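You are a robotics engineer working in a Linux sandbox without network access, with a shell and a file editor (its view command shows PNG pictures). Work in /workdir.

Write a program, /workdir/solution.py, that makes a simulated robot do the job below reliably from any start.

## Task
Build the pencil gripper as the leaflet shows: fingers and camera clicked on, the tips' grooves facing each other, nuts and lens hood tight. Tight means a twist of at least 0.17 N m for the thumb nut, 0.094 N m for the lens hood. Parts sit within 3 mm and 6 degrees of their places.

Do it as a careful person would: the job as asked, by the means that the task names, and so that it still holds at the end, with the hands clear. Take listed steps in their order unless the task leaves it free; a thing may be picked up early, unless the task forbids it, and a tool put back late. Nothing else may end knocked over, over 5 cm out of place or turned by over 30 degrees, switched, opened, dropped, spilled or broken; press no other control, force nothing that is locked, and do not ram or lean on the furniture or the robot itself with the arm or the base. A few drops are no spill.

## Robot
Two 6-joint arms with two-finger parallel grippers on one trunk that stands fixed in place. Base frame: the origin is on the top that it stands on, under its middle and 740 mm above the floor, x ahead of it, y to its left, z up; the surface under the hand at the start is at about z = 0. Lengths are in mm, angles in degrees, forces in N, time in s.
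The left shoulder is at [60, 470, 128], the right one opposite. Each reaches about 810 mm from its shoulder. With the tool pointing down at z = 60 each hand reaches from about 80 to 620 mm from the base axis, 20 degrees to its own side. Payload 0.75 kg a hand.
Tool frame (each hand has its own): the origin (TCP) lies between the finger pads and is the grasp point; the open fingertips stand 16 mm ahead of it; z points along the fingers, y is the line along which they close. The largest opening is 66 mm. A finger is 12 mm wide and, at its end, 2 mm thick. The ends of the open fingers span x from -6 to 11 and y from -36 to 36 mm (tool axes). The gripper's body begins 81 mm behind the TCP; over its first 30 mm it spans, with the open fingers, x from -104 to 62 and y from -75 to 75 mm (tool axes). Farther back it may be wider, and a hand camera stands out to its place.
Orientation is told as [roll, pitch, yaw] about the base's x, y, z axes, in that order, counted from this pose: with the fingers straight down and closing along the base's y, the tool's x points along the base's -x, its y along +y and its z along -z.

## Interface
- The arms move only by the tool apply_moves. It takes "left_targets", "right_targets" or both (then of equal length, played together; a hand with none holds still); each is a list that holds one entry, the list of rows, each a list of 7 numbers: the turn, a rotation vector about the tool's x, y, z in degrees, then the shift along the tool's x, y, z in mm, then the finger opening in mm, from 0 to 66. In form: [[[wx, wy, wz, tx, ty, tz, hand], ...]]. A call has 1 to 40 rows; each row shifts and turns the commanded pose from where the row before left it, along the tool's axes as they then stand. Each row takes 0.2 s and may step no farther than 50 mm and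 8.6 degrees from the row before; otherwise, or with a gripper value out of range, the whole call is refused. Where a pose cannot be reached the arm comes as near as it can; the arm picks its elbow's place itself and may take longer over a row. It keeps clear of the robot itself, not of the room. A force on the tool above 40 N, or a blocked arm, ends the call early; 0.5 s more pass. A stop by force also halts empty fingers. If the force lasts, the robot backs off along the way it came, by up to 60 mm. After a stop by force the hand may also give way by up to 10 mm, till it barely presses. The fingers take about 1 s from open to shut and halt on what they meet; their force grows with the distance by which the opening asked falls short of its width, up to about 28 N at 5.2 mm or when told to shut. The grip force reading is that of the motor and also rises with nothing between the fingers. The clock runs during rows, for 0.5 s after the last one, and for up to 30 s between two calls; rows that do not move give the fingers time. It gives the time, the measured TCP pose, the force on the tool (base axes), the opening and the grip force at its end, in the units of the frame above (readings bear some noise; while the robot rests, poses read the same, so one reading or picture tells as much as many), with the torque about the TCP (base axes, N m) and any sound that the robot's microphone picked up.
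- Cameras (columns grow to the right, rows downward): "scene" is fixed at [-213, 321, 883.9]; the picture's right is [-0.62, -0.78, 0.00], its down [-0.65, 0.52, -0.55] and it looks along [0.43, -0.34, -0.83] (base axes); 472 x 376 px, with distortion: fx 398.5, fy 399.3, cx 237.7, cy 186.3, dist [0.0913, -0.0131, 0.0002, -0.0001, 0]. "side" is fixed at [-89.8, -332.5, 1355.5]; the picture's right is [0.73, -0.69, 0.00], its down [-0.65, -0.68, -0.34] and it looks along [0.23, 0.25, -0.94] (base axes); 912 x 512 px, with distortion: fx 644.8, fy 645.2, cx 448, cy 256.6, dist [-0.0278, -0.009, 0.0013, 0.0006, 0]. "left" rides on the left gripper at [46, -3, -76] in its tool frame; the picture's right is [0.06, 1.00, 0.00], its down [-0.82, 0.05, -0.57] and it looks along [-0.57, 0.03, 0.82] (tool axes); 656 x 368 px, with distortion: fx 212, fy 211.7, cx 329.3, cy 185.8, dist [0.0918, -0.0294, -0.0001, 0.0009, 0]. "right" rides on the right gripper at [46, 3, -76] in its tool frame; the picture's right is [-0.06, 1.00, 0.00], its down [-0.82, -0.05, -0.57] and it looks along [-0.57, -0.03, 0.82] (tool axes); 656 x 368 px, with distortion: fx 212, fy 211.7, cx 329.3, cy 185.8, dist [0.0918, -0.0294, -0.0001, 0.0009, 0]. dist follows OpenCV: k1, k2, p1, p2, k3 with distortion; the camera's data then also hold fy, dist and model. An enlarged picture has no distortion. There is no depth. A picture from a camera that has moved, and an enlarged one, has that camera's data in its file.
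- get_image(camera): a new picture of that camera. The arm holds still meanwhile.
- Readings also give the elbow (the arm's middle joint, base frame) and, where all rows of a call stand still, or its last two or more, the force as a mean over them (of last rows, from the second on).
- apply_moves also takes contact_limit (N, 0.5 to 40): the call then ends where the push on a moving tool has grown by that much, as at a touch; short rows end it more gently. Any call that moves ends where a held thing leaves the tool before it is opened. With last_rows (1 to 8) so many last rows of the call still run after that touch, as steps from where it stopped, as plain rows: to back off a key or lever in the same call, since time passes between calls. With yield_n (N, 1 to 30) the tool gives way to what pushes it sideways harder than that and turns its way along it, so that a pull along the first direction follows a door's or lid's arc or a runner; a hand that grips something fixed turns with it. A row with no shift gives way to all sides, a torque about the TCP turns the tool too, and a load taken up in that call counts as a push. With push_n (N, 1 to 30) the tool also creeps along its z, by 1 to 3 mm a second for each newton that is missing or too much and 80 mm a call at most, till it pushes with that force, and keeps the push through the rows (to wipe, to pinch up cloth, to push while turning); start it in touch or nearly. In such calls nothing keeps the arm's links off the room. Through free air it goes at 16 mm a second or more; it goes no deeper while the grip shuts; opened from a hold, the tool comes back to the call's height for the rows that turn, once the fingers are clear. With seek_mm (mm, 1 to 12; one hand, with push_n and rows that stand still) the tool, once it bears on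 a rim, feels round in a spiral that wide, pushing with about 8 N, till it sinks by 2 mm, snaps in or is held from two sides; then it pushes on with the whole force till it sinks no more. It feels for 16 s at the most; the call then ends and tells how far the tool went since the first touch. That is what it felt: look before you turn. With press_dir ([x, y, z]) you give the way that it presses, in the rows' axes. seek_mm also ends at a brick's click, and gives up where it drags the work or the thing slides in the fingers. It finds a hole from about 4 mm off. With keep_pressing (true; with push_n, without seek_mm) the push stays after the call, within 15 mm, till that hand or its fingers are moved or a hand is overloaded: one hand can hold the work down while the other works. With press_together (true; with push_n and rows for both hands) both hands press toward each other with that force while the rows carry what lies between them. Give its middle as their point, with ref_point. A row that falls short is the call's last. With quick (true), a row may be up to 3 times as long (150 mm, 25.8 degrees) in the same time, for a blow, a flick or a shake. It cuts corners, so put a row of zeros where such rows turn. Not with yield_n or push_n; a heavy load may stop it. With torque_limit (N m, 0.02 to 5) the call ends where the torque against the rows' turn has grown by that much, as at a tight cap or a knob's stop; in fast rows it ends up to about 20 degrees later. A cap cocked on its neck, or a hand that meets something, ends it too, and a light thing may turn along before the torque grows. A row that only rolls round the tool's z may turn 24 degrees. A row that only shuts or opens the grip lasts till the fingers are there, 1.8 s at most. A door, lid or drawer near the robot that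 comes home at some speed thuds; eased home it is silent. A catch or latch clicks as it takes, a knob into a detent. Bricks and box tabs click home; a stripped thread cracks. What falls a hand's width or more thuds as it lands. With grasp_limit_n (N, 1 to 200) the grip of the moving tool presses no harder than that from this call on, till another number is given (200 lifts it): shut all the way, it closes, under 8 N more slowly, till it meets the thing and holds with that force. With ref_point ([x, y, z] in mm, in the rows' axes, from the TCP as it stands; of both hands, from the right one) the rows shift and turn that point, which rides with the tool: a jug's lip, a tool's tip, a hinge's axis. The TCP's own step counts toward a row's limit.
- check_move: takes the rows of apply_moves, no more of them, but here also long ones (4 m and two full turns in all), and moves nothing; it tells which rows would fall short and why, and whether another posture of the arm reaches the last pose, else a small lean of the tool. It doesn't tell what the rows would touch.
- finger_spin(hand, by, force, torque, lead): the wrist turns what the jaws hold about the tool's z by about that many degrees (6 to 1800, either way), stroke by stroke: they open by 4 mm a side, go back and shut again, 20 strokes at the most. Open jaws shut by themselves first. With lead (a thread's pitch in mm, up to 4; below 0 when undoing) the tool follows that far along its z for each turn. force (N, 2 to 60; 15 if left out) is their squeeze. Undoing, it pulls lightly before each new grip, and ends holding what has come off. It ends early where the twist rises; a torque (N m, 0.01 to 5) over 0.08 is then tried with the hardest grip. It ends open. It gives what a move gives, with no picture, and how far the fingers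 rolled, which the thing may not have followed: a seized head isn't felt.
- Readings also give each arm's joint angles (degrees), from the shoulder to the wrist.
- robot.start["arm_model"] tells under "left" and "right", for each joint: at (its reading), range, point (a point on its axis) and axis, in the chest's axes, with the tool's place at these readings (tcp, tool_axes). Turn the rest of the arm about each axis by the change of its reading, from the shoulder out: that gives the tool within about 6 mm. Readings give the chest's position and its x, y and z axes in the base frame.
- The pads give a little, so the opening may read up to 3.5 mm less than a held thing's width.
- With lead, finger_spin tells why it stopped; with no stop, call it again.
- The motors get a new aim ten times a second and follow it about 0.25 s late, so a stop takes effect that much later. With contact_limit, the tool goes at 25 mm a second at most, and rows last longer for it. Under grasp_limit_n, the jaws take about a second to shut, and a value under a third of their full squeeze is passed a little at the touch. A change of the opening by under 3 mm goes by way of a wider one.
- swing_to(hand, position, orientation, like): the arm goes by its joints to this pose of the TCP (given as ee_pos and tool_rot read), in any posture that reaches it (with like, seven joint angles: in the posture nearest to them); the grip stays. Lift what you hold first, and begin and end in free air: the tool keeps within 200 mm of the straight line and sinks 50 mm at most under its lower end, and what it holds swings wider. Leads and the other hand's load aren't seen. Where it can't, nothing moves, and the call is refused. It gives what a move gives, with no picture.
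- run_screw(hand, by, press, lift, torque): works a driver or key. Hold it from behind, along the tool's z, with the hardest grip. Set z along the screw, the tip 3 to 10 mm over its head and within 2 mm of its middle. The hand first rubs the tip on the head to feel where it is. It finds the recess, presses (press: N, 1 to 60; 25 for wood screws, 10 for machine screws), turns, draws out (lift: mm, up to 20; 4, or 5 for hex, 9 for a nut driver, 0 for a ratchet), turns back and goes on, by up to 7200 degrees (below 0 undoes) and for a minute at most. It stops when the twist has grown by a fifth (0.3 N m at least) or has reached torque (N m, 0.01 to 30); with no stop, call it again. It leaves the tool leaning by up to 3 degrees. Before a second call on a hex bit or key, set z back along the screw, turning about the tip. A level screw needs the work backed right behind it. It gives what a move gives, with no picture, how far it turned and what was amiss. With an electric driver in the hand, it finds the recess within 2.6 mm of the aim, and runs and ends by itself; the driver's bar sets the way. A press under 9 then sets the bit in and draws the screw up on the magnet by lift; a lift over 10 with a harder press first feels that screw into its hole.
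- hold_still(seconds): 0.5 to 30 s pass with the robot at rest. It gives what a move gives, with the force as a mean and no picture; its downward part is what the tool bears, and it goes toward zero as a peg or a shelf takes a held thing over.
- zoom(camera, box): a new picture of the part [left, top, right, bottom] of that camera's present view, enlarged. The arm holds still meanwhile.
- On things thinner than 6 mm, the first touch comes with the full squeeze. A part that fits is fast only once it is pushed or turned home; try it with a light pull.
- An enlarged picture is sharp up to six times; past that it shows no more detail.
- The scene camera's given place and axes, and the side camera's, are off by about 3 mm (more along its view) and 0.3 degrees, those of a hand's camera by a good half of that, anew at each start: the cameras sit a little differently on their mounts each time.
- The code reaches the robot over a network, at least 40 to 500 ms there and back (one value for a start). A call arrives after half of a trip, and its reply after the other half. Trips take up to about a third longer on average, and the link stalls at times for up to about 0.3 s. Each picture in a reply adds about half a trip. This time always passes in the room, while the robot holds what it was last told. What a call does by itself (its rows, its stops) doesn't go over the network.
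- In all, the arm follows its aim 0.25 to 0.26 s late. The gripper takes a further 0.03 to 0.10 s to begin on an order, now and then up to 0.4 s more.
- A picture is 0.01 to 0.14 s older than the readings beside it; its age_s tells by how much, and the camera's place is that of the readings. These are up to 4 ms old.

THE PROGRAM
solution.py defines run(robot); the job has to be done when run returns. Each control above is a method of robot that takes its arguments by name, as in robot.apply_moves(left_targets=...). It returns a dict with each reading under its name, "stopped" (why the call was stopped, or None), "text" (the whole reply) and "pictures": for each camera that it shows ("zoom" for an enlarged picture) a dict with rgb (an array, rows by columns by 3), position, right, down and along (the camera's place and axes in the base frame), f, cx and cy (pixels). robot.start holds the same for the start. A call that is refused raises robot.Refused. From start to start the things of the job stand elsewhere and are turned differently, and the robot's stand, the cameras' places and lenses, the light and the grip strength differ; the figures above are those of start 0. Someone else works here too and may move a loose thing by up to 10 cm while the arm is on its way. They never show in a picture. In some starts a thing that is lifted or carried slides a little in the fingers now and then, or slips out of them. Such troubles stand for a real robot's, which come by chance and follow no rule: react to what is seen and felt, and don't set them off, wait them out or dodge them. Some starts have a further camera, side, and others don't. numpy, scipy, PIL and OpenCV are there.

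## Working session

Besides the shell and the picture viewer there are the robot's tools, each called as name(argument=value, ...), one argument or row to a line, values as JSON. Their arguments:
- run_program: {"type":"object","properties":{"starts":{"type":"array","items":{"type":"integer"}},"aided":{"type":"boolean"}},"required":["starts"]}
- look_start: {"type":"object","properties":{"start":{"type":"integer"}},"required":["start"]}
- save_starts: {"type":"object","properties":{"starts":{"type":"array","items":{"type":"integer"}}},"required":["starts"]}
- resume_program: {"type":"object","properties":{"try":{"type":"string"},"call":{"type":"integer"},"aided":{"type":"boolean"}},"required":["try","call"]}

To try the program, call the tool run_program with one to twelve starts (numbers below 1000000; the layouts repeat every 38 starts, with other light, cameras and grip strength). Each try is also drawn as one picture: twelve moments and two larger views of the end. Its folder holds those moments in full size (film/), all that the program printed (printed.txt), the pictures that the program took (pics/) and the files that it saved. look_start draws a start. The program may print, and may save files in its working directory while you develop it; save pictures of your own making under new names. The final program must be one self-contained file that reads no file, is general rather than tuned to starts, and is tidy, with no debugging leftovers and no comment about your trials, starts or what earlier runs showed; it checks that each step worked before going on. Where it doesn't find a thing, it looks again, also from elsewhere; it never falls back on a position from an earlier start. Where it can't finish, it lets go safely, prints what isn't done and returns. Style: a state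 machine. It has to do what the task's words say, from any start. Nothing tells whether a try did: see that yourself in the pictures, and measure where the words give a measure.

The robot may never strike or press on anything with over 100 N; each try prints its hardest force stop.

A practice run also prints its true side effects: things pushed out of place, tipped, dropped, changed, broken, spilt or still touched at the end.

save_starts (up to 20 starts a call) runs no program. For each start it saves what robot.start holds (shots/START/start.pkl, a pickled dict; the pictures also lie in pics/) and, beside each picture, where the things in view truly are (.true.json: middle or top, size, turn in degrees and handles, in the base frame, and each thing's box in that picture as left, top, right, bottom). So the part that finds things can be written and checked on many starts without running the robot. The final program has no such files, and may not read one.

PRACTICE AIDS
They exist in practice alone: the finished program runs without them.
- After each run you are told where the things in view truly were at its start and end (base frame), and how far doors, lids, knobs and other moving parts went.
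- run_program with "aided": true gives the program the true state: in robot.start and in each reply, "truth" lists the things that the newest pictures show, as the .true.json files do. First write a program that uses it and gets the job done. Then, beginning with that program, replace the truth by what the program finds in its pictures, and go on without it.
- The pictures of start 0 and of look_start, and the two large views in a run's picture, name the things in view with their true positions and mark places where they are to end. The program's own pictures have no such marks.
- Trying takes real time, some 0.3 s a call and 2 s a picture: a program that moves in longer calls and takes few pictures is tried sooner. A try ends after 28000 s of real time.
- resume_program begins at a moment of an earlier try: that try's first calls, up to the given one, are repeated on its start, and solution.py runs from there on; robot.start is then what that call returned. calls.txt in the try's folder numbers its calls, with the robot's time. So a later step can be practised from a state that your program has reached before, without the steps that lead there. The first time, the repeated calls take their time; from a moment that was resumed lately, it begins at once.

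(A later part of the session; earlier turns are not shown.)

```bash
cd /workdir/dev; cat p_sight.py p_plan.py
```

```text
from p_parts import *

# ---------------------------------------------------------------- looking

class Thing(Frame):
    """A frame with the shape of its kind; while it stands as it came, its rest belongs to that."""

    def __init__(self, estimate, kind, parent, local, doubt, resting=False):
        super().__init__(estimate, parent, local, doubt)
        self.kind, self.resting, self.relief, self.held = kind, resting, None, False

    def shape(self):
        return self.kind.shape + self.kind.rest.shape if self.resting else self.kind.shape


def trial_twists(picture, shape, T, doubt, step, period):
    """Twists that cover the doubt of the pose as far as shifts within the picture don't, step pixels apart;
    also the twist for a shift of a pixel and how far such shifts may go."""
    corners = shape.corners()[::max(1, len(shape.corners()) // 40)]
    slopes = np.stack([edge_slopes(picture, T, corners, np.tile(way, (len(corners), 1))) for way in np.eye(2)], 1)
    mean = slopes.mean(0)
    shifts = mean @ doubt @ mean.T
    per_pixel = doubt @ mean.T @ np.linalg.inv(shifts)
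    values, axes = np.linalg.eigh(doubt - per_pixel @ mean @ doubt)
    rest = axes * np.sqrt(np.maximum(values, 0))
    _, sizes, ways = np.linalg.svd((slopes - mean).reshape(-1, 6) @ rest / np.sqrt(len(corners)), full_matrices=False)
    twists = np.zeros((1, 6))
    for size, way in zip(sizes[:2], ways):
        twist = rest @ way
        far = min(2.5, (period or 360) * DEG / 2 / max(abs(twist[5]), 1e-9))
        count = min(int(far * size / step + 0.5), 18)
        twists = (twists[:, None] + np.linspace(-far, far, 2 * count + 1)[:, None] * twist * (count > 0)).reshape(-1, 6)
    return twists, per_pixel, 3 * np.sqrt(np.linalg.eigvalsh(shifts).max())


def locate(picture, shape, T, doubt, screen, period=360):
    """The best fit of a shape that is expected at T before the camera."""
    middle = pose((shape.corners().min(0) + shape.corners().max(0)) / 2)
    centred, A = shape.placed(inv(middle)), adjoint(inv(middle))
    size = norm(centred.corners()).max() * picture.f / norm((T @ middle)[:3, 3])
    shrink = int(np.clip(size / 35, 1, 4))
    twists, per_pixel, radius = trial_twists(picture, centred, T @ middle, A @ doubt @ A.T, 1.5 * shrink + 1, period)
    starts = [T]
    if radius > 6 or len(twists) > 1:
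        found = []
        for twist in twists:
            trial = twisted(T @ middle, twist)
            for score, shift in slide(picture, centred, trial, min(radius + 4, 260), screen, shrink):
                moved = twisted(T @ middle, twist + per_pixel @ shift)
                wanted = picture.project(trial[:3, 3]) + shift
                moved = shifted_in_view(picture, moved, wanted - picture.project(moved[:3, 3]), np.zeros(3))
                found.append((score - 0.03 * (norm(shift) / (radius + 4)) ** 2, moved @ inv(middle)))
        starts = [start for _, start in sorted(found, key=lambda each: -each[0])[:3]] or starts
    spacing = np.clip(size / 25, 2.5, 6)
    fits = [refine([(picture, np.eye(4), screen)], shape, start, T, doubt, 3 + 2 * shrink, spacing) for start in starts]
    return max(fits, key=lambda fit: fit.quality)


class Eye:
    """A camera: takes enlarged pictures of things and lets the estimate learn from them."""

    def __init__(self, cell, name, arm=None):
        self.cell, self.name, self.arm = cell, name, arm
        self.data = cell.link.robot.start['pictures'][name]
        self.plain = Picture(self.data)
        self.frame = arm.camera if arm else Frame(cell.estimate, None, self.plain.read, spread([2.5, 2.5, 5], 0.3))

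    def pixels(self, points):
        """Where points of the base frame lie in the plain picture, lens and all."""
        seen = carry(inv(self.frame.pose()), points)
        rays = np.clip(seen[:, :2] / np.maximum(seen[:, 2:], 5), -1.6, 1.6)
        k, r2 = self.data['dist'], (rays ** 2).sum(1, keepdims=True)
        return rays * (1 + k[0] * r2 + k[1] * r2 ** 2) * self.plain.f + self.plain.centre

    def take(self, box=None):
        """A picture of the box, or the plain one."""
        if box is None:
            data = self.cell.link.call('get_image', camera=self.name)['pictures'][self.name]
        else:
            data = self.cell.link.call('zoom', camera=self.name, box=[float(side) for side in box])['pictures']['zoom']
        picture = Picture(data)
        read = self.arm.read_pose(self.arm.joints) @ self.arm.mount if self.arm else self.plain.read
        picture.turn = pose(turn=read[:3, :3].T @ picture.read[:3, :3])
        if self.arm:
            self.arm.age()
        return picture

    def aim(self, points, margin=0.0, most=5.0):
        """An enlarged picture that holds the points with a margin in mm."""
        pixels, size = self.pixels(points), self.plain.size
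        pad = margin * self.plain.f / norm(points - self.frame.pose()[:3, 3]).min() + 3
        low, high = np.clip(pixels.min(0) - pad, 0, size), np.clip(pixels.max(0) + pad, 0, size)
        half = size / 2 * np.clip(((high - low) / size).max(), 1 / most, 1)
        if half[0] > 0.36 * size[0]:
            return self.take()
        middle = np.clip((low + high) / 2, half, size - half)
        return self.take([*(middle - half), *(middle + half)])

    def screen(self, picture, but=()):
        """All that may hide a thing in the picture, in the camera's axes."""
        seen_from, shapes = inv(self.frame.pose() @ picture.turn), []
        for arm in self.cell.arms:
            if arm not in but and (arm is self.arm or self.arm is None):
                shapes.append(both_fingers(FINGER_END + FINGER_ROOT, arm.width).placed(seen_from @ arm.pose()))
        for thing in self.cell.things:
            centre = carry(seen_from @ thing.pose(), thing.kind.centre)
            if thing not in but and centre[2] > 10 and picture.inside(picture.project(centre), -1.5 * thing.kind.radius * picture.f / centre[2]):
                shapes.append(thing.shape().unmarked().placed(seen_from @ thing.pose()))
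        return sum(shapes) if shapes else None

    def floor(self, picture, frame, centre, radius):
        """The least doubt of one sight, as the shapes are only known so well; most of it lies along the view."""
        ray = (inv(frame.pose()) @ self.frame.pose())[:3, 3] - centre
        doubt = spread(0.06 + 0.3 * norm(ray) / picture.f, 15 / radius)
        doubt[:3, :3] += np.outer(ray, ray) * (0.3 / radius) ** 2
        return adjoint(pose(centre)) @ doubt @ adjoint(pose(centre)).T

    def fit(self, picture, thing):
        T = inv(self.frame.pose() @ picture.turn) @ thing.pose()
        doubt = self.cell.estimate.doubt(self.frame, thing) + self.floor(picture, thing, thing.kind.centre, thing.kind.radius)
        return locate(picture, thing.shape(), T, doubt, self.screen(picture, [thing]), thing.kind.period)

    def accept(self, picture, frame, fit, centre, radius):
        floor = self.floor(picture, frame, centre, radius)
        self.cell.estimate.learn(self.frame, frame, picture.turn @ fit.T, fit.info, fit.pull, floor)

    def see(self, picture, thing, least=0.45):
        """Fits the thing to the picture and, if it shows there, learns from that."""
        fit = self.fit(picture, thing)
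        shown = fit.quality >= least and fit.count >= 20
        if shown:
            self.accept(picture, thing, fit, thing.kind.centre, thing.kind.radius)
        return shown

    def look(self, thing, margin=4.0, least=0.45):
        return self.see(self.aim(carry(thing.pose(), thing.shape().corners()), margin), thing, least)

    def see_fingers(self, picture):
        """The fingers' outline tells how the camera sits on the hand."""
        arm = self.arm
        T = inv(self.frame.pose() @ picture.turn) @ arm.pose()
        fit = locate(picture, both_fingers(FINGER_END, arm.width), T, self.cell.estimate.doubt(self.frame, arm.tool) + spread(0.1, 0.05),
                     both_fingers(FINGER_ROOT, arm.width).placed(T))
        if fit.quality > 0.4:
            self.accept(picture, arm.tool, fit, np.zeros(3), 100)
        return fit.quality > 0.4


class Cell:
    """The robot and all that it knows of its table."""

    def __init__(self, robot):
        self.link, self.estimate, self.things = Link(robot), Estimate(), []
        self.arms = self.link.arms = [Arm(self.link, self.estimate, side) for side in ('left', 'right')]
        for arm in self.arms:
            arm.eye = Eye(self, arm.side, arm)
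        self.fixed = [Eye(self, name) for name in ('side', 'scene') if name in robot.start['pictures']]

    def add(self, kind, T, doubt, resting=False):
        self.things.append(Thing(self.estimate, kind, None, T, doubt, resting))
        return self.things[-1]

    def take_up(self, part, arm, hold):
        """The fingers have shut on the part: they centre it and square it, and leave the rest of its pose as it was."""
        if part.resting:
            self.add(part.kind.rest, part.pose(), on_table(1.5, 2))
        pads = pose((3, 0, 12))
        off = twist_between(pads, inv(arm.pose()) @ part.pose() @ hold @ pads) * (1, 0, 1, 0, 1, 0)
        part.resting, part.held = False, True
        part.put(arm.tool, twisted(pads, off) @ inv(hold @ pads), spread(0.1, 0.3))
        part.loosen(in_hand(part, 0.4, 1.0))

    def put_down(self, part, parent, local, doubt):
        part.held = False
        part.put(parent, local, doubt)


def on_table(shift, turn):
    return spread([shift, shift, 0.05], [0.05, 0.05, turn])


def in_hand(part, shift, turn):
    """The doubt of a part that may have slid and turned between the finger pads."""
    A = adjoint(inv(part.local) @ pose((3, 0, 12)))
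    return A @ spread(np.array([1, 0.2, 1]) * shift, np.array([0.25, 1, 0.25]) * turn) @ A.T
from p_sight import *

# ---------------------------------------------------------------- planning

def lattice(low, high, step):
    axes = [np.linspace(a, b, int(np.ceil((b - a) / step)) + 1) for a, b in zip(low, high)]
    return np.stack(np.meshgrid(*axes, indexing='ij'), -1).reshape(-1, len(axes))


def finger_points():
    levels = np.array([(-70, -22, 27, 4, 32), (-52, -26, 31, 4, 34), (-44, -23, 28.5, 4, 34), (-38, -20, 24, 4, 32),
                       (-30, -17.5, 17.5, 4, 23), (16, -1.5, 8.7, 0, 1.7)])
    points = []
    for z in np.r_[-70:-10:6, -10:17:2]:
        back, front, inner, outer = (np.interp(z, levels[:, 0], column) for column in levels.T[1:])
        points.append(lattice((back, inner, z), (front, outer, z), 5))
    return np.concatenate(points)


FINGER_POINTS = finger_points()
BODY_POINTS = np.concatenate([lattice(low, high, 7) for low, high in (
    ((-25, -77, -72), (25, 77, -72)), ((-110, -22, -94), (-25, 22, -94)), ((25, -22, -72), (62, 22, -72)),
    ((-115, -50, -135), (70, 50, -135)))])


def hand_points(opening):
    one = FINGER_POINTS + (0, opening / 2, 0)
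    return np.concatenate([one, one * (1, -1, 1), BODY_POINTS])


class Terrain:
    """The height of what stands on each square millimetre of the table, grown sideways by several margins."""
    CORNER, SIZE, MARGINS = np.array([-200, -900]), np.array([1100, 1800]), (1, 4, 12)

    def __init__(self, things):
        height = np.zeros(self.SIZE, np.float32)
        for thing in things:
            low, relief = self.relief(thing)
            first, last = np.clip([low - self.CORNER, low - self.CORNER + relief.shape], 0, self.SIZE)
            skip = first - (low - self.CORNER)
            patch = height[first[0]:last[0], first[1]:last[1]]
            np.maximum(patch, relief[skip[0]:skip[0] + patch.shape[0], skip[1]:skip[1] + patch.shape[1]], out=patch)
        self.maps = {m: cv2.dilate(height, cv2.getStructuringElement(cv2.MORPH_ELLIPSE, (2 * m + 1,) * 2)) for m in self.MARGINS}

    @staticmethod
    def relief(thing):
        T = thing.pose()
        if thing.relief is None or abs((T - thing.relief[0])[:3] * (60, 60, 60, 1)).max() > 0.5:
            shape, far = thing.shape().placed(T), 1e5
            low, high = np.floor(shape.corners().min(0)[:2]), np.ceil(shape.corners().max(0)[:2])
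            above = pose((*low, far)) @ np.diag([1.0, -1, -1, 1])
            depth = shape.placed(inv(above)).cast(lattice((0, 0), high - low, 1) * (1, -1) / far)[0]
            thing.relief = T, low.astype(int), np.maximum(far - depth, 0).reshape((high - low).astype(int) + 1)
        return thing.relief[1:]

    def clearance(self, points, margin):
        """How high the lowest of the points is above what lies within the margin of it."""
        cells = np.clip(np.round(points[:, :2]).astype(int) - self.CORNER, 0, self.SIZE - 1)
        return (points[:, 2] - self.maps[margin][cells[:, 0], cells[:, 1]]).min()


def comfortable(q):
    """Not at full stretch, nor with the upper arm leaning far back, where the room is unknown."""
    return q is not None and q[2] > 22 and q[1] > -14


def strain(arm, T):
    """How ill a pose suits an arm; infinite where it lies beyond it."""
    q = arm.joints_for(T)
    if not comfortable(q) or (q - JOINT_RANGE[0] < 4).any() or (JOINT_RANGE[1] - q < 3).any():
        return np.inf
    wrist = T[:3, 3] - HAND * T[:3, 2] - arm.shoulder[:3, 3]
    return max(0, norm(wrist) - 555) / 20 + max(0, 200 - norm(wrist[:2])) / 20 + 0.1 * (q[5] / 170) ** 2


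def joints_near(arm, T):
    """Joints that bring the tool's point to T's, with the hand leaning to or from the shoulder as far as that takes."""
    out = (T[:3, 3] - arm.shoulder[:3, 3]) * (1, 1, 0)
    across = unit(np.cross(out, (0, 0, 1))) * (1 if norm(out) > 380 else -1)
    for lean in range(0, 60, 2):
        q = arm.joints_for(pose(T[:3, 3], rot(across * lean * DEG) @ T[:3, :3]))
        if comfortable(q):
            return q
    return None


def raised(T, height):
    return pose((0, 0, height)) @ T


def upright_leg(arm, T, rise):
    """Joint angles along the way straight up from T, without T itself."""
    leg = [joints_near(arm, raised(T, dz)) for dz in np.linspace(0, rise, int(abs(rise) / 8) + 2)[1:]]
    if any(q is None for q in leg):
        raise Trouble('a pose is out of reach')
    return leg


def route(arm, goal, terrain, points):
    """Legs of joint angles that lead up, across and down to the joints of the goal, as low as is clear."""
    start = arm.joints
    first, last = arm.pose_at(start), arm.pose_at(goal)
    shares = np.linspace(0, 1, int(max(norm(first[:3, 3] - last[:3, 3]) / 15, abs(goal - start).max() / 6)) + 2)
    across = [arm.pose_at(start + t * (goal - start)) for t in shares]
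    detours = sorted(((rise, pull) for rise in range(0, 300, 15) for pull in (0, 50, 100)), key=lambda each: each[0] + 0.7 * each[1])
    for rise, pull in detours:
        level = []
        for t, T in zip(shares, across):
            height = max(first[2, 3] + t * (last[2, 3] - first[2, 3]), min(first[2, 3], last[2, 3]) + rise)
            inward = unit((arm.shoulder[:3, 3] - T[:3, 3]) * (1, 1, 0)) * pull * min(1, 4 * t, 4 - 4 * t)
            q = joints_near(arm, pose(inward + (0, 0, height - T[2, 3])) @ T)
            if q is None or terrain.clearance(carry(arm.pose_at(q), points), 12) < 10:
                break
            level.append(q)
        else:
            up, down = (upright_leg(arm, T, arm.pose_at(q)[2, 3] - T[2, 3]) for T, q in ((first, level[0]), (last, level[-1])))
            return [leg for leg in ([start, *up], level, [*down[::-1], goal]) if abs(leg[0] - leg[-1]).max() > 0.05]
    raise Trouble('no clear way was found')


class Hold:
    """A way to hold a part: the tool's pose in the part's axes, the part's width there, and how ill it serves."""

    def __init__(self, tool, width, cost):
        self.tool, self.width, self.cost, self.straight = tool, width, cost, lean_of(tool) < 1

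    def turned(self, turn):
        return Hold(turn @ self.tool, self.width, self.cost)


def holds(kind):
    for rank, (point, yaw, width) in enumerate(kind.grips):
        for flip in (0, 180) if kind.period == 360 else (0,):
            for pitch in (0, -8, 8, -16, 16, -24, 24, -32, 32):
                end = raised(at(*point, yaw + flip), 3.5 * abs(np.sin(pitch * DEG)))
                yield Hold(end @ DOWN @ pitched(pitch) @ pose((0 if kind.threaded and not pitch else -3, 0, -16)), width, abs(pitch) / 10 + 0.5 * rank)


class Stance:
    """A hand at a part: the turn of the part's symmetry that it uses, the fingers' opening, and how ill that serves."""

    def __init__(self, cost=np.inf, turn=None, opening=None):
        self.cost, self.turn, self.opening = cost, turn, opening


def best_stance(arm, kind, T, hold, terrain, rise, gaps, sink=0.0):
    """The best way for the arm to have the hold on a part at T, and to rise from there.
    The finger ends may meet things over the last sink mm."""
    best = Stance()
    for turn in kind.turns():
        tool = T @ turn @ hold.tool
        cost = max(strain(arm, tool), strain(arm, raised(tool, rise)))
        for gap, margin, extra in gaps:
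            opening = min(hold.width + 2 * gap, WIDEST)
            if cost + extra < best.cost and terrain.clearance(carry(tool, hand_points(opening)), margin) > 0.3 - sink:
                best = Stance(cost + extra, turn, opening)
    return best


PICKING = ((7, 12, 0), (5, 4, 0.4), (4, 1, 1.5), (2.5, 1, 3))
PLACING = ((4, 4, 0), (3, 1, 0.7), (1.5, 1, 2))
```

```bash
cd /workdir/dev; cat p_job.py x_debug.py x_t2.py x_e1.py build.py tr.py
```

```text
from p_plan import *

# ---------------------------------------------------------------- the job

class Errand:
    """An arm takes a part and brings it to its seat, or to a spot on the table where it can be taken better."""

    def __init__(self, arm, part, hold, take, put, spot=None):
        self.arm, self.part, self.take, self.put, self.spot = arm, part, take, put, spot
        self.hold, self.turn = hold.turned(take.turn), put.turn @ inv(take.turn)
        self.cost = hold.cost + take.cost + put.cost

    def grasp_pose(self):
        return self.part.pose() @ self.hold.tool


class Job:
    """The state machine. Each state is a method that returns the next one."""

    def __init__(self, robot):
        self.cell = Cell(robot)
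        self.base, self.mounted, self.errand = None, [], None

    def run(self):
        state = self.survey
        while state is not None:
            try:
                state = state()
            except Trouble as trouble:
                state = self.recover(trouble)

    # ---- helpers

    @property
    def step(self):
        return STEPS[len(self.mounted)]

    def loose(self, kind):
        return [thing for thing in self.cell.things if thing.kind is kind and thing.parent is None]

    def terrain(self, without=None):
        return Terrain([thing for thing in self.cell.things if thing is not without and not thing.held])

    def seat(self, index):
        """Where the part of that step belongs, going by how the parts that take it have come to sit."""
        step = STEPS[index]
        seat = step.seat
        if step.on is not None:
            mouth = at(*step.lead[:2], step.entry - seat[2, 3])
            found = self.mounted[step.on].local @ inv(STEPS[step.on].seat) @ seat @ mouth
            seat = at(*found[:2, 3], step.entry, yaw_of(seat if step.kind is PINION else found)) @ inv(mouth)
        if step.kind is JAW:
            pinion = self.mounted[5].local
            seat = seat @ at(x=(inv(seat) @ pinion)[0, 3] - PITCH_RADIUS * wrap(yaw_of(pinion), 30) * DEG)
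        return self.base.pose() @ seat

    def travel(self, arm, T, opening=None):
        """Takes the hand and what it holds through free air to the pose, or as near as the arm's length allows."""
        if arm.unsure:
            arm.resync()
        goal = joints_near(arm, T)
        if goal is None:
            raise Trouble('a pose is out of reach')
        points = [hand_points(arm.width), hand_points(arm.width if opening is None else opening)]
        points += [carry(thing.local, lattice(thing.kind.low, thing.kind.high, 12)) for thing in self.cell.things if thing.parent is arm.tool]
        legs = route(arm, goal, self.terrain(), np.concatenate(points))
        if not (arm.glide(legs, 28, opening=opening, rest=2) if legs else arm.play([], opening, rest=3)):
            raise Trouble('a move was stopped')

    def park(self, arm):
        home = at(340, -440 * arm.sign, 190) @ DOWN
        if norm(arm.pose()[:3, 3] - home[:3, 3]) > 30:
            self.travel(arm, home)

    # ---- choosing

    def plan(self, parts, arms):
        """The best errand that brings one of the parts to its seat, or else nearer to it."""
        step, seat = self.step, self.seat(len(self.mounted))
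        kind, rise = step.kind, step.entry + 6 - step.seat[2, 3]
        best, takes, puts = None, [], []
        terrain = self.terrain()
        for arm in self.cell.arms:
            for index, hold in enumerate(holds(kind)):
                if hold.straight or not kind.threaded:
                    puts.append((arm, index, hold, best_stance(arm, kind, seat, hold, terrain, rise, PLACING, 3 * (kind is BEARING))))
        for part in parts:
            terrain = self.terrain(part)
            for arm in arms:
                for index, hold in enumerate(holds(kind)):
                    takes.append((part, arm, index, hold, best_stance(arm, kind, part.pose(), hold, terrain, 20, PICKING)))
        direct = [Errand(arm, part, hold, take, put) for part, arm, index, hold, take in takes for other, same, _, put in puts
                  if other is arm and same == index and take.cost + put.cost < np.inf]
        best = min(direct, key=lambda errand: errand.cost, default=None)
        if (best is None or best.cost > RELAY_COST + 2) and kind is not BOARD:
            relay = self.plan_relay(takes, puts)
            if relay is not None and (best is None or relay.cost + RELAY_COST < best.cost):
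                best = relay
        if best is None:
            raise Trouble(f'no way was found to take the {kind.name} to its seat')
        return best

    def plan_relay(self, takes, puts):
        takes = sorted((each for each in takes if each[-1].cost < np.inf), key=lambda each: each[3].cost + each[4].cost)[:3]
        puts = sorted((each for each in puts if each[-1].cost < np.inf), key=lambda each: each[2].cost + each[3].cost)[:3]
        kind, best, terrain = self.step.kind, None, self.terrain()
        footprint = lattice(kind.low - (8, 8, 0), (*kind.high[:2] + 8, 0), 12)
        places = sorted(lattice((90, -200), (400, 200), 25), key=lambda place: norm((place - (170, 0)) * (0.5, 1)))
        for x, y in places:
            for yaw in range(0, kind.period or 1, 30):
                spot = at(x, y, 0, yaw)
                if terrain.clearance(carry(spot, footprint), 12) < 0:
                    continue
                onward = min([hold.cost + put.cost + best_stance(arm, kind, spot, hold, terrain, 20, PICKING).cost
                              for arm, _, hold, put in puts], default=np.inf)
                if onward >= (np.inf if best is None else best.cost):
                    continue
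                for part, arm, _, hold, take in takes:
                    put = best_stance(arm, kind, spot, hold, terrain, 20, PICKING)
                    if put.cost < np.inf and (best is None or hold.cost + take.cost + put.cost + onward < best.cost):
                        best = Errand(arm, part, hold, take, put, spot)
                        best.cost += onward
            if best is not None and best.cost < takes[0][3].cost + takes[0][4].cost + puts[0][2].cost + puts[0][3].cost + 0.7:
                break
        return best

    # ---- states

    def choose(self):
        if len(self.mounted) == len(STEPS):
            return self.finish
        self.errand = self.plan(self.loose(self.step.kind), self.cell.arms)
        return self.approach

    def approach(self):
        arm, part = self.errand.arm, self.errand.part
        for other in self.cell.arms:
            if other is not arm:
                self.park(other)
        for _ in range(2):
            aim = self.errand.grasp_pose()
            self.travel(arm, raised(aim, 45), WIDEST)
            if not arm.eye.look(part, 8):
                raise Trouble(f'the {part.kind.name} is not where it was')
            self.errand = self.plan([part], [arm])
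            change = twist_between(aim, self.errand.grasp_pose())
            if norm(change[:3]) < 12 and norm(change[3:]) < 20 * DEG:
                return self.grasp
        self.travel(arm, raised(self.errand.grasp_pose(), 45))
        return self.grasp

    def grasp(self):
        errand = self.errand
        arm, part, tool = errand.arm, errand.part, errand.grasp_pose()
        down = upright_leg(arm, raised(tool, 3), 37)[::-1] + [joints_near(arm, raised(tool, 3))]
        arm.glide([[arm.joints, down[0]]], 8, opening=errand.take.opening, rest=3)
        arm.glide([down], 8)
        arm.settle(tool, carry(tool, (0, 0, 16)), (1.0, 1.0, 1.2, 2, 2, 2), tries=6)
        arm.grip(0)
        if not errand.hold.width - 4.5 < arm.width < errand.hold.width + 1.5:
            arm.grip(errand.take.opening)
            raise Trouble(f'the grip on the {part.kind.name} is not as wide as it should be')
        self.cell.take_up(part, arm, errand.hold.tool)
        if not arm.glide([[arm.joints] + upright_leg(arm, arm.pose(), 22)], 8):
            raise Trouble('the lift was stopped')
        return self.carry

    def target(self, height):
        """The tool's pose that has the part over its place with its origin at this height."""
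        errand = self.errand
        place = (self.seat(len(self.mounted)) if errand.spot is None else errand.spot) @ errand.turn
        return raised(place, height - place[2, 3]) @ inv(errand.part.local)

    def height(self):
        return carry(self.errand.part.pose(), self.step.lead)[2]

    def sight(self, margin):
        """Looks at the held part and at what takes it."""
        arm, part = self.errand.arm, self.errand.part
        picture = arm.eye.aim(carry(part.pose(), part.kind.shape.corners()), margin)
        part.loosen(in_hand(part, 0.2, 0.5))
        if not arm.eye.see(picture, part):
            part.loosen(in_hand(part, 4.0, 10.0))
            if not arm.eye.see(picture, part):
                raise Trouble(f'the {part.kind.name} is not seen in the hand')
        if self.errand.spot is None:
            plates = [thing for thing in self.mounted if thing.kind in (RING, SHELL, GUIDE, COVER)]
            for thing in dict.fromkeys([self.base] + plates[-1:] + ([] if self.step.on is None else [self.mounted[self.step.on]])):
                arm.eye.see(picture, thing, 0.5)

    def carry(self):
        errand = self.errand
        if errand.spot is not None:
            self.travel(errand.arm, self.target(20))
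            self.sight(8)
            return self.set_down
        self.travel(errand.arm, self.target(self.step.entry + 14))
        self.sight(45)
        return self.align

    def set_down(self):
        errand = self.errand
        arm = errand.arm
        arm.move(self.target(3), 6)
        arm.move(self.target(-2), 3, rest=3, free=False)
        arm.grip(errand.put.opening)
        where = errand.part.pose()
        self.cell.put_down(errand.part, None, at(*where[:2, 3], 0, yaw_of(where)), on_table(1.5, 3))
        self.withdraw(arm)
        return self.choose

    def withdraw(self, arm):
        if not arm.glide([[arm.joints] + upright_leg(arm, arm.pose(), 45)], 8):
            raise Trouble('the way up was stopped')

    def align(self):
        arm, step = self.errand.arm, self.step
        tolerance = (step.play, step.play, 2.5, 1.0, 1.0, 0.45 if step.kind.radius > 30 else 1.0)
        arm.move(self.target(step.entry + 6), 5)
        for attempt in range(4):
            goal = self.target(step.entry - 0.5)
            if not arm.settle(goal, carry(goal @ self.errand.part.local, step.lead), tolerance, 5.5) and attempt:
                break
            self.sight(12)
        return self.insert

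    def insert(self):
        arm, step = self.errand.arm, self.step
        floor = step.seat[2, 3]
        arm.dip(self.height() - step.entry + 3)
        if self.height() > step.entry - 1:
            arm.dip(3)
        stalls = 0
        while stalls < 3:
            before = self.height()
            arm.move(self.target(max(before - 8, floor - 4)), 4, rest=3, free=False)
            if self.height() < floor + 1.5 and arm.force[2] > 8:
                break
            if before - self.height() < 0.4:
                stalls += 1
                self.wiggle(1.0 + stalls)
        return self.press

    def wiggle(self, radius):
        """Circles the command while the part bears lightly on what stops it."""
        arm, centre = self.errand.arm, self.target(self.height() - 3)
        angles = np.linspace(0, 4 * np.pi, 17)
        path = [arm.joints_for(pose(radius * np.sin(t / 4) * np.array([np.cos(t), np.sin(t), 0])) @ centre) for t in angles]
        arm.follow([q for q in path if q is not None], rest=3, free=False)

    def press(self):
        arm = self.errand.arm
        for depth in (7, 11, 15, 19) if len(self.mounted) > 11 and not self.step.kind.threaded else (6,):
            arm.move(self.target(self.height() - depth), 4, rest=3, free=False)
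            if arm.force[2] > 27:
                break
        return self.tighten if self.step.kind.threaded else self.release

    def tighten(self):
        arm = self.errand.arm
        arm.play([arm.joints + arm.lag.mean(0)])
        for _ in range(3):
            reply = self.cell.link.call('finger_spin', hand=arm.side, by=1800, lead=1.0, torque=0.22 if self.step.kind is NUT else 0.125)
            if 'tight' in reply['text'] or 'twist' in reply['text']:
                break
        arm.opening, arm.command, arm.unsure = arm.width, arm.read_pose(arm.joints + arm.lag.mean(0)), True
        return self.release

    def release(self):
        errand = self.errand
        arm, part = errand.arm, errand.part
        if not part.kind.threaded:
            arm.grip(errand.put.opening)
        seat = inv(self.base.pose()) @ self.seat(len(self.mounted))
        self.cell.put_down(part, self.base, seat, spread([0.7, 0.7, 2.0], [1.0, 1.0, 1.5]))
        self.mounted.append(part)
        self.withdraw(arm)
        return self.verify

    def verify(self):
        arm, part = self.errand.arm, self.errand.part
        self.travel(arm, arm.pose(), WIDEST)
        picture = arm.eye.aim(carry(part.pose(), part.kind.shape.corners()), 20)
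        arm.eye.see(picture, self.base, 0.5)
        arm.eye.see(picture, part)
        return self.choose

    def finish(self):
        for arm in self.cell.arms:
            self.park(arm)

    def recover(self, trouble):
        print('not done:', trouble)


PITCH_RADIUS, RELAY_COST = 12.0, 2.0


def run(robot):
    Job(robot).run()
from p_job import *
# dev only: trace to trace.txt and overlays to ov/
import os,time,pickle
np.set_printoptions(precision=2,suppress=True,linewidth=200)
_T=open('trace.txt','w');_N=[0,0,0.];_T0=time.process_time()
def say(*a): print(f'[{_N[0]}]',*a,file=_T,flush=True)
def tw(t): return np.r_[t[:3],t[3:]/DEG].round(2)
_call=Link.call
def call(self,name,**k):
    r=_call(self,name,**k);_N[0]+=1
    if name in('apply_moves','finger_spin','hold_still','swing_to'):
        s=k.get('hand') or ('left' if 'left_targets' in k else 'right');a=[x for x in self.arms if x.side==s][0]
        more=[l for l in r['text'].split('\n') if not l.startswith(('left','right','chest','t:','stops so far'))]
        qc=solve_joints(a.sign,inv(a.shoulder)@a.command)
        say('    ',name[:5],s[0],len(k.get(s+'_targets',[[]])[0]),a.pose()[:3,3].round(1),'lag',None if qc is None else wrap(qc-a.joints).round(2),'F',a.force.round(1),'' if not any(t.parent is a.tool for t in _C[0].things) else 'h %.1f'%[t for t in _C[0].things if t.parent is a.tool][0].pose()[2,3],'Mz',r[s+'_wrist_torque'][2],'w',a.width,'g',r[s+'_grasp_force'],{x:v for x,v in k.items() if not x.endswith('targets') and name!='swing_to'} or '',*more)
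    return r
Link.call=call
def draw(picture,shape,T,screen,name,T0=None):
    im=(255*(picture.rgb/255.)**.7).astype(np.uint8)
    for X,c in((T0,(255,0,255)),(T,(0,255,255))):
        if X is None: continue
        pts=outline(shape,X,picture,screen,3 if X is T else 7)[0]
        for u,v in picture.project(carry(X,pts)).round().astype(int):
            if 0<=v<im.shape[0] and 0<=u<im.shape[1]: im[v,u]=c
    _N[1]+=1;cv2.imwrite(f'ov_{_N[0]:04d}_{_N[1]:03d}_{name.split()[-1]}.jpg',im[...,::-1],[1,92])
_fit=Eye.fit
def fit(self,picture,thing):
    t=time.process_time();T0=inv(self.frame.pose()@picture.turn)@thing.pose();f=_fit(self,picture,thing)
    say('  fit',self.name,thing.kind.name,'q %.2f n %d f %.0f'%(f.quality,f.count,picture.f),'moved',tw(twist_between(T0,f.T)),'%.1fs'%(time.process_time()-t))
    draw(picture,thing.shape(),f.T,self.screen(picture,[thing]),thing.kind.name,T0);return f
Eye.fit=fit
def calib(a): say('  calib',a.side,a.links.offsets.round(2),tw(twist_between(a.shoulder,a.stand.local)),tw(twist_between(a.mount,a.camera.local)),tw(twist_between(np.eye(4),a.tool.local)))
_C=[None];_ci=Cell.__init__
def ci(self,robot): _C[0]=self;_ci(self,robot)
Cell.__init__=ci
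def traced(name):
    f=getattr(Job,name)
    def g(self,*a):
        e=self.errand
        say('==',name,len(self.mounted),'cpu %.0f'%time.process_time(),*a)
        if name=='grasp': say('   plan',e.arm.side,e.part.kind.name,e.part.pose()[:3,3],'cost %.1f'%e.cost,'lean %.0f'%lean_of(e.hold.tool),'w',e.hold.width,'open',e.take.opening,e.put.opening,'yaw %.0f'%yaw_of(e.grasp_pose()@DOWN),'relay' if e.spot is not None else '')
        if name in('insert','press','release'): say('   part vs seat',tw(twist_between(self.seat(len(self.mounted))@e.turn,e.part.pose())),'in hand',tw(twist_between(inv(e.hold.tool),e.part.local)))
        r=f(self,*a)
        if name=='verify': say('   MOUNTED',e.part.kind.name,tw(twist_between(STEPS[len(self.mounted)-1].seat,e.part.local)),'base',self.base.pose()[:3,3],'%.2f'%yaw_of(self.base.pose()));calib(e.arm)
        return r
    setattr(Job,name,g)
for n in 'choose approach grasp carry set_down align insert wiggle press tighten release verify finish recover'.split(): traced(n)

KINDS={k.name:k for k in globals().copy().values() if isinstance(k,Kind)}
class P(pickle.Pickler):
    def persistent_id(s,o):
        if isinstance(o,Kind) and KINDS.get(o.name) is o: return o.name
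        if o is _C[0].link.robot: return 'robot'
        if isinstance(o,type) and globals().get(o.__name__) is o: return 'class '+o.__name__
        if isinstance(o,Picture): return None
    def reducer_override(s,o):
        if type(o).__name__ in globals() and globals()[type(o).__name__] is type(o): return object.__new__,(type(o),),o.__dict__
        return NotImplemented
def load(f,robot):
    class U(pickle.Unpickler):
        def persistent_load(s,i): return robot if i=='robot' else globals()[i[6:]] if i.startswith('class ') else KINDS[i]
    return U(open(f,'rb')).load()
_choose=Job.choose
def choose(self):
    for t in self.cell.things: t.relief=None
    self.cell.link.reply=None
    try: P(open(f'state_{_N[0]}.pkl','wb')).dump(self)
    except Exception as x: say('no state',x)
    return _choose(self)
Job.choose=choose
_LOG=open('joints.txt','w');_play=Arm.play
def play(self,commands,opening=None,rest=1,**k):
    q0=self.joints;r=_play(self,commands,opening,rest,**k)
    if len(commands): print(_N[0],self.sign,len(commands),rest,*np.r_[q0,commands[max(0,len(commands)-4)],commands[-1],self.joints,self.force].round(3),file=_LOG,flush=True)
    return r
Arm.play=play
def resume(robot,f):
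    j=load(f,robot);_C[0]=j.cell;_N[0]=int(f.split('_')[-1][:-4]);j.survey=j.choose;j.run()
from x_debug import *
def watching(point,yaw,distance,lean=0,off=-0.2):
    T=at(yaw=yaw)@DOWN@pitched(lean);return pose(point-carry(T,np.array([46.6,0,-75.9])+unit(np.array([off,0,1]))*distance))@T
LAY=[(MOTOR,488,218,-159),(BOARD,349,167,-83),(RING,151,64,135),(SHELL,91,262,-96),(GUIDE,217,238,-84),(PINION,288,73,64),(COVER,320,274,-117),(BEARING,177,-109,0),(JAW,255,-281,113),(JAW,247,-176,-59),(TIP,129,-355,74),(TIP,193,-179,-21),(POST,168,-257,127),(NUT,371,85,0),(NUT,329,-391,0),(FINGER,232,-352,-75),(FINGER,390.5,-350.5,-168),(CAMERA,145.5,-37,17),(HOOD,395.2,-29.9,0)]
def setup(self):
    c=self.cell
    self.base=c.add(BASE,at(270,-50,0,-90),spread([3,3,.05],[.02,.02,.5]))
    for k,x,y,yaw in LAY:
        T=at(x,y,-k.rest.low[2] if k.rest else 0,yaw)@at(*-k.centre[:2]);c.add(k,T,on_table(2,2),k.rest is not None)
    c.add(Kind('leaflet',solid([ring(rect(150,420),0),ring(rect(2,420,74),265)],'white'),360),at(561,-70,0,4),on_table(1,1))
    c.add(Kind('pole',solid(prism(disc(90),0,400),'black'),360),at(0,0,0),on_table(1,1))
def survey(self):
    c=self.cell;setup(self)
    for a in c.arms: a.eye.see_fingers(a.eye.take([200,95,456,239]))
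    for a in c.arms: self.park(a)
    for a in c.arms:
        for yaw,d in((0,240),(90*a.sign,200)):
            self.travel(a,watching(carry(self.base.pose(),[0,0,40]),yaw,d));a.eye.look(self.base,20);calib(a)
        self.park(a)
    return self.choose
Job.survey=survey
from x_t2 import *
def truth(r,name): return [(t['centre'],t['yaw'],t['tilt']) for t in r.get('truth',[]) if name in t['name']]
def tighten(self):
    arm=self.errand.arm;link=self.cell.link
    link.call('get_image',camera='side')
    q0=arm.joints.copy();say('q',q0,truth(link.reply,'nut'))
    def roll(to,pace=22,**k):
        qc=solve_joints(arm.sign,inv(arm.shoulder)@arm.command);d=(to-qc[5])*arm.sign;n=int(abs(d)/pace)+1
        rows=[[0,0,d/n,0,0,0,arm.opening]]*n+[[0]*6+[arm.opening]]*2
        arm.command=arm.command@at(yaw=d)
        r=link.call('apply_moves',**{arm.side+'_targets':[rows]},**k);say('   q6 %.1f'%arm.joints[5],truth(r,'nut'),r[arm.side+'_wrist_torque']);return r
    axis=self.target(86)
    for i in range(16):
        arm.grip(33);roll(-80*arm.sign)
        arm.play([],0,rest=3)
        arm.dip(1.0) if False else None
        r=roll(80*arm.sign,16,torque_limit=0.1)
        if r['stopped']: break
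    for i in range(14):
        r=link.call('apply_moves',**{arm.side+'_targets':[[[0,0,2,0,0,0,0]]+[[0]*7]*2]});say('   q6 %.1f'%arm.joints[5],truth(r,'nut'),r[arm.side+'_wrist_torque'])
        if abs(r[arm.side+'_wrist_torque'][2])>0.9: break
    return None
Job.tighten=tighten
def insert(self):
    arm,step=self.errand.arm,self.step
    arm.dip(self.height()-step.entry+3)
    for i in range(2): arm.move(self.target(self.height()-5),4,rest=3,free=False)
    return self.tighten
Job.insert=insert
def run(robot):
    say(truth(robot.start,'nut'))
    resume(robot,'/workdir/runs/017_start76/state_352.pkl')
# build.py [extra dev files...]: concatenates the parts into ../solution.py
import sys,re,os
parts=[p for p in 'p_geom p_frames p_arm p_parts p_sight p_find p_plan p_job'.split() if os.path.exists(f'/workdir/dev/{p}.py')]
out=''
for p in parts+sys.argv[1:]:
    s=open(f'/workdir/dev/{p}.py').read();s=re.sub(r'^from [px]_\w+ import \*\n+','',s,flags=re.M)
    out+=s.rstrip('\n')+'\n\n\n'
open('/workdir/solution.py','w').write(out.rstrip('\n')+'\n')
compile(out,'solution.py','exec');print(out.count('\n'),'lines')
# tr.py RUN [from] [to] [-v] : compact view of a trace
import sys,glob,re
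v='-v' in sys.argv;a=[x for x in sys.argv[1:] if x!='-v']
d=glob.glob(f'/workdir/runs/{a[0]}')[0];lo=int(a[1]) if len(a)>1 else 0;hi=int(a[2]) if len(a)>2 else 1e9
st=''
for l in open(d+'/trace.txt'):
    m=re.match(r'\[(\d+)\]\s*(.*)',l)
    if not m: continue
    n,t=int(m[1]),re.sub(r' +',' ',m[2]).replace('[ ','[').replace(' ]',']')
    if t.startswith('=='): st=t.split()[1]
    if not lo<=n<=hi: continue
    if t.startswith(('apply','swing','finge','hold_')):
        extra=re.search(r' g [-\d.]+ (.*)',t);extra=extra[1].strip() if extra else ''
        if not v:
            if st not in('insert','wiggle','press','tighten') and not extra: continue
            t=re.sub(r'lag \[.*?\] ','',t);t=re.sub(r' Mz [-\d.]+','',t) if st!='tighten' else t;t=t.replace('apply ','')
    elif not v and (t.startswith('calib') or t.startswith('fit') and float(re.search(r' q ([\d.]+)',t)[1])>.6 or t.startswith('==') and st not in('insert','wiggle','recover','align','set_down')): continue
    print(n,t[:420])
```

```bash
cd /workdir/dev; python tr.py 018_start76 352 378 -v | cut -c1-260; echo ...; python tr.py 018_start76 420 440 -v | cut -c1-300; cat ../runs/018_start76/printed.txt | head -30; ls ../runs/018_start76 | head -40
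```

```text
352 == choose 10 cpu 1
352 == approach 10 cpu 1
353 apply r 20 [328.1 -390.1 72.7] lag [-0.68 -1.73 0.27 0.19 -0.12 -0.55] F [7.1 3. 0.] Mz -0.04 w 65.5 g 0.1 
354 fit right thumb nut q 0.61 n 226 f 1032 moved [0.3 0.52 -0.72 -0.29 0.07 0.32] 0.0s
354 == grasp 10 cpu 1
354 plan right thumb nut [329.1 -390.59 -0.] cost 0.0 lean 0 w 23.7 open 37.7 31.7 yaw 15 
355 apply r 4 [328. -391.1 65.9] lag [-0.12 -0.34 0.1 -0.21 -0.01 0.2] F [1. 0.6 3.4] Mz 0.04 w 37.4 g 0.0 
356 apply r 8 [328.3 -390.2 30.2] lag [-0.05 -0.35 0.47 -0.03 -0.4 -0.17] F [1.6 0.4 3.6] Mz 0.03 w 37.4 g 0.1 
357 apply r 3 [328.5 -391.7 27.] lag [-0.11 -0.37 -0.06 -0.04 -0.52 -0.02] F [-3.5 -0.3 1.5] Mz 0.03 w 37.4 g 0.1 
358 apply r 3 [329.4 -391.2 27.] lag [0.25 -1.2 -0.04 -0. -0.36 0.09] F [-0.5 -0.7 -1.6] Mz -0.01 w 37.4 g 0.1 
359 apply r 1 [329.4 -390.7 27.1] lag [-0.12 -1.18 -0.04 -0.04 -0.11 0.05] F [1. 1.5 -2.7] Mz -0.01 w 37.4 g 0.0 
360 apply r 3 [329.7 -391.1 27.3] lag [-0.14 -1.17 0.01 0.16 -0.17 -0.03] F [-0.4 -0.5 -0.5] Mz -0.04 w 23.1 g 25.3 
361 apply r 5 [330.1 -390.9 49.3] lag [-0.06 -2.12 -0.44 -0.01 0.05 0.03] F [-0.6 0.1 -6.] h 22.0 Mz 0.01 w 23.1 g 24.4 
361 == carry 10 cpu 1
362 apply r 28 [271.7 -3.4 130.2] lag [0.38 -0.89 0.54 -0.11 -0.16 0.22] F [1.6 2.6 2.7] h 102.9 Mz -0.03 w 23.1 g 25.2 
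363 fit right thumb nut q 0.84 n 114 f 212 moved [0.79 0.09 -1.54 0.37 0.89 -0.] 0.0s
363 fit right base q 0.77 n 86 f 212 moved [0.1 0.05 -0.07 -0.03 0. 0.] 0.0s
363 fit right slotted cover q 0.77 n 333 f 212 moved [-0.43 0.34 0.54 0.2 0.01 0.07] 0.0s
363 == align 10 cpu 2
364 apply r 3 [270.1 -4.5 119.3] lag [0.37 -2.68 0.17 -0.28 -0.11 0.21] F [6.3 14.3 1.6] h 91.9 Mz 0.05 w 23.1 g 24.9 
365 apply r 3 [269.7 -4.4 119.5] lag [0.05 -2.93 -0.08 -0.01 -0.45 -0.01] F [0.1 1.2 -3.9] h 92.1 Mz -0.03 w 23.1 g 25.2 
366 apply r 3 [270.4 -3.1 122.1] lag [0.03 -2.86 -0.06 -0.05 -0.13 -0.02] F [3. 7.4 -1.] h 94.7 Mz -0.01 w 23.1 g 24.9 
367 apply r 3 [270.3 -4. 124.7] lag [0.07 -2.62 -0.2 -0.07 0.2 -0.01] F [4. 10.2 -0.6] h 97.3 Mz -0.03 w 23.1 g 24.8 
368 fit right thumb nut q 0.60 n 212 f 647 moved [0.16 0.13 -0.32 0.11 0.06 0.46] 0.0s
368 fit right base q 0.87 n 53 f 647 moved [0.29 -0.08 0.06 -0.08 -0.1 0.09] 0.0s
368 fit right slotted cover q 0.79 n 96 f 647 moved [-0.2 0.1 -0.07 0.11 0.1 -0.14] 0.1s
369 apply r 3 [270.4 -4.2 118.2] lag [0.05 -0.44 -0.16 -0.06 0.02 -0.05] F [0.2 0.7 2.2] h 90.8 Mz -0.06 w 23.1 g 25.0 
370 apply r 5 [269.7 -3.7 115.5] lag [0.27 -2.68 0.93 -0.15 -0.84 0.34] F [5.7 11.4 4.4] h 88.0 Mz -0.02 w 23.1 g 24.9 
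371 apply r 5 [269.6 -3.8 115.5] lag [0.01 -0.92 0.2 -0.05 -0.09 0.23] F [0.1 1. 5.4] h 88.1 Mz 0.04 w 23.1 g 25.4 
372 q [65.86 32.53 64.12 -0.8 82.99 -0.38] [([371.0, 85.0, 12.0], 35.0, 0), ([270.0, -4.0, 100.0], -28.0, 0)]
373 apply r 1 [269.6 -3.8 115.5] lag [0.02 -1.59 -0.07 -0.05 -0.07 -0.02] F [-0.1 2.2 -0.5] h 88.1 Mz 0.0 w 23.1 g 25.1 
374 apply r 3 [269.7 -3.8 115.5] lag [0.03 -1.59 -0.06 -0.05 -0.06 -0.02] F [0.9 2. 0.2] h 88.1 Mz 0.02 w 32.9 g 0.1 
375 apply r 6 [270.2 -4.1 115.7] lag [0.04 -1.57 -0.06 0.04 -0.08 -0.12] F [0.3 1. -0.3] h 88.3 Mz 0.01 w 32.9 g 0.0 
375 q6 -79.9 [([371.0, 85.0, 12.0], 35.0, 0), ([270.0, -4.0, 100.0], -28.0, 0)] [-0.15, 0.12, 0.01]
376 apply r 3 [270.1 -4.2 115.7] lag [0.04 -1.57 -0.05 0.04 -0.16 -0.12] F [0.1 0.8 0.5] h 88.3 Mz -0.03 w 22.8 g 24.7 
377 apply r 13 [269.1 -3.4 115.3] lag [-0.05 -1.61 -0.07 -0.05 -0.06 0.49] F [-1.6 -1.7 0.] h 87.8 Mz 0.07 w 22.8 g 25.0 {'torque_limit': 0.1}
377 q6 79.5 [([371.0, 85.0, 12.0], 35.0, 0), ([270.0, -4.0, 99.0], 171.0, 0)] [-0.18, -0.01, 0.07]
378 apply r 1 [269.1 -3.5 115.3] lag [0.03 -1.58 -0.08 -0.06 -0.07 -0.05] F [0.5 1.2 -0.7] h 87.8 Mz -0.01 w 22.8 g 25.7 
...
420 apply r 10 [269.9 -3.8 122.3] lag [0.03 -1.59 0.11 0.02 -0.19 -0.59] F [0.1 0.4 0.2] h 94.9 Mz -0.06 w 33.2 g 0.1 
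420 q6 -79.4 [([371.0, 85.0, 12.0], 35.0, 0), ([270.0, -4.0, 96.0], -22.0, 0)] [-0.15, 0.11, -0.06]
421 apply r 3 [269.7 -3.9 122.3] lag [0.02 -1.58 0.1 -0.01 -0.23 -0.43] F [-0.2 -0.7 1.1] h 94.9 Mz 0.0 w 22.8 g 25.1 
422 apply r 13 [269.4 -3.6 122.] lag [0.01 -1.62 0.12 -0.05 -0.24 0.17] F [0.2 0.9 0.] h 94.6 Mz 0.03 w 22.8 g 25.4 {'torque_limit': 0.1}
422 q6 79.8 [([371.0, 85.0, 12.0], 35.0, 0), ([270.0, -4.0, 95.0], 178.0, 0)] [-0.24, 0.05, 0.03]
423 apply r 1 [269.4 -3.6 122.] lag [0.03 -1.59 -0.07 -0.08 -0.07 -0.02] F [0.7 1.6 -0.7] h 94.6 Mz 0.06 w 22.8 g 24.9 
424 apply r 3 [269.4 -3.6 122.2] lag [0.04 -1.55 -0.09 -0.09 -0.04 -0.32] F [0. 0.2 -0.4] h 94.8 Mz 0.01 w 32.9 g 0.1 
425 apply r 10 [269.9 -3.7 123.2] lag [0.05 -1.56 0.13 0.01 -0.22 -0.72] F [-1.1 -2. -0.7] h 95.8 Mz -0.06 w 32.9 g 0.1 
425 q6 -79.3 [([371.0, 85.0, 12.0], 35.0, 0), ([270.0, -4.0, 95.0], 178.0, 0)] [-0.16, 0.07, -0.06]
426 apply r 3 [269.3 -3.7 123.] lag [0.02 -1.54 0.05 -0.1 -0.21 -0.29] F [0.5 1.9 1.4] h 95.6 Mz -0.03 w 22.0 g 24.7 
427 apply r 13 [269.6 -3.7 122.9] lag [0.06 -1.56 0.05 -0.07 -0.21 0.08] F [-1.1 -1.7 0.4] h 95.5 Mz 0.05 w 22.0 g 25.2 {'torque_limit': 0.1}
427 q6 79.9 [([371.0, 85.0, 12.0], 35.0, 0), ([270.0, -4.0, 95.0], 17.0, 0)] [0.09, -0.01, 0.05]
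428 apply r 1 [269.6 -3.7 122.9] lag [0.02 -1.59 -0.07 -0.05 -0.07 -0.02] F [-0.5 -4.3 -2.1] h 95.5 Mz 0.07 w 22.0 g 25.0 
429 apply r 3 [269.6 -3.7 123.] lag [0.03 -1.58 -0.06 -0.06 -0.07 -0.35] F [-0.4 -0.8 -0.9] h 95.6 Mz 0.01 w 32.9 g 0.0 
430 apply r 10 [270.1 -3.6 124.5] lag [0.07 -1.58 0.23 -0.1 -0.27 -0.73] F [-0.1 -0.5 -0.8] h 97.1 Mz -0.03 w 32.9 g 0.1 
430 q6 -79.3 [([371.0, 85.0, 12.0], 35.0, 0), ([270.0, -4.0, 95.0], 17.0, 0)] [0.14, -0.13, -0.03]
431 apply r 3 [270.3 -3.1 123.8] lag [0.06 -1.59 0.12 -0.09 0.01 -0.43] F [1.6 3.4 0.8] h 96.4 Mz -0.03 w 0.0 g 20.2 
432 apply r 13 [269.7 -3.7 124.2] lag [0.05 -1.55 0.12 -0.08 -0.27 -0.31] F [-0.8 -2.2 -0.8] h 96.8 Mz -0.03 w 0.0 g 19.6 {'torque_limit': 0.1}
432 q6 80.3 [([371.0, 85.0, 12.0], 35.0, 0), ([270.0, -4.0, 95.0], 17.0, 0)] [-0.18, 0.03, -0.03]
433 apply r 1 [269.7 -3.7 124.2] lag [0.03 -1.59 -0.05 -0.05 -0.06 -0.02] F [-0.2 0.2 0.7] h 96.8 Mz 0.02 w 0.0 g 19.6 
434 apply r 3 [269.9 -3.5 124.2] lag [0.04 -1.58 -0.07 -0.06 0.02 -0.35] F [0.8 1.7 0.8] h 96.8 Mz 0.01 w 32.9 g 0.0 
435 apply r 10 [270.5 -3.7 124.6] lag [0.05 -1.58 0.01 0.04 0. -0.83] F [3.2 6.7 2.] h 97.2 Mz -0.03 w 32.9 g 0.0 
435 q6 -79.2 [([371.0, 85.0, 12.0], 35.0, 0), ([270.0, -4.0, 95.0], 17.0, 0)] [-0.19, 0.08, -0.03]
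436 apply r 3 [269.9 -4.2 124.8] lag [0.08 -1.56 0.02 -0.13 -0.22 -0.42] F [-1.9 -3.8 -2.2] h 97.4 Mz 0.02 w 0.0 g 19.6 
437 apply r 13 [270.2 -3.5 124.] lag [0.05 -1.57 -0.14 -0.02 0.14 -0.1] F [2.5 5.5 1.2] h 96.5 Mz 0.03 w 0.0 g 19.8 {'torque_limit': 0.1}
437 q6 80.1 [([371.0, 85.0, 12.0], 35.0, 0), ([270.0, -4.0, 95.0], 17.0, 0)] [-0.19, 0.03, 0.03]
438 apply r 1 [270.2 -3.5 124.] lag [0.03 -1.59 -0.07 -0.06 -0.07 -0.05] F [-0.1 0. -0.8] h 96.5 Mz 0.01 w 0.0 g 19.9 
439 apply r 3 [270.3 -3.4 124.2] lag [0.04 -1.57 -0.05 -0.07 -0.05 -0.35] F [-0.4 -0.6 -0.8] h 96.8 Mz 0.04 w 32.9 g 0.1 
440 apply r 10 [270.6 -3.8 125.5] lag [0.03 -1.57 0.21 0. -0.4 -0.73] F [-3.7 -8.6 -3.3] h 98.1 Mz -0.02 w 32.9 g 0.1 
440 q6 -79.3 [([371.0, 85.0, 12.0], 35.0, 0), ([270.0, -4.0, 95.0], 17.0, 0)] [0.2, -0.12, -0.02]
calls.txt
film
film.png
joints.txt
ov_0354_001_nut.jpg
ov_0363_002_nut.jpg
ov_0363_003_base.jpg
ov_0363_004_cover.jpg
ov_0368_005_nut.jpg
ov_0368_006_base.jpg
ov_0368_007_cover.jpg
pics
printed.txt
solution.py
state_352.pkl
trace.txt
```

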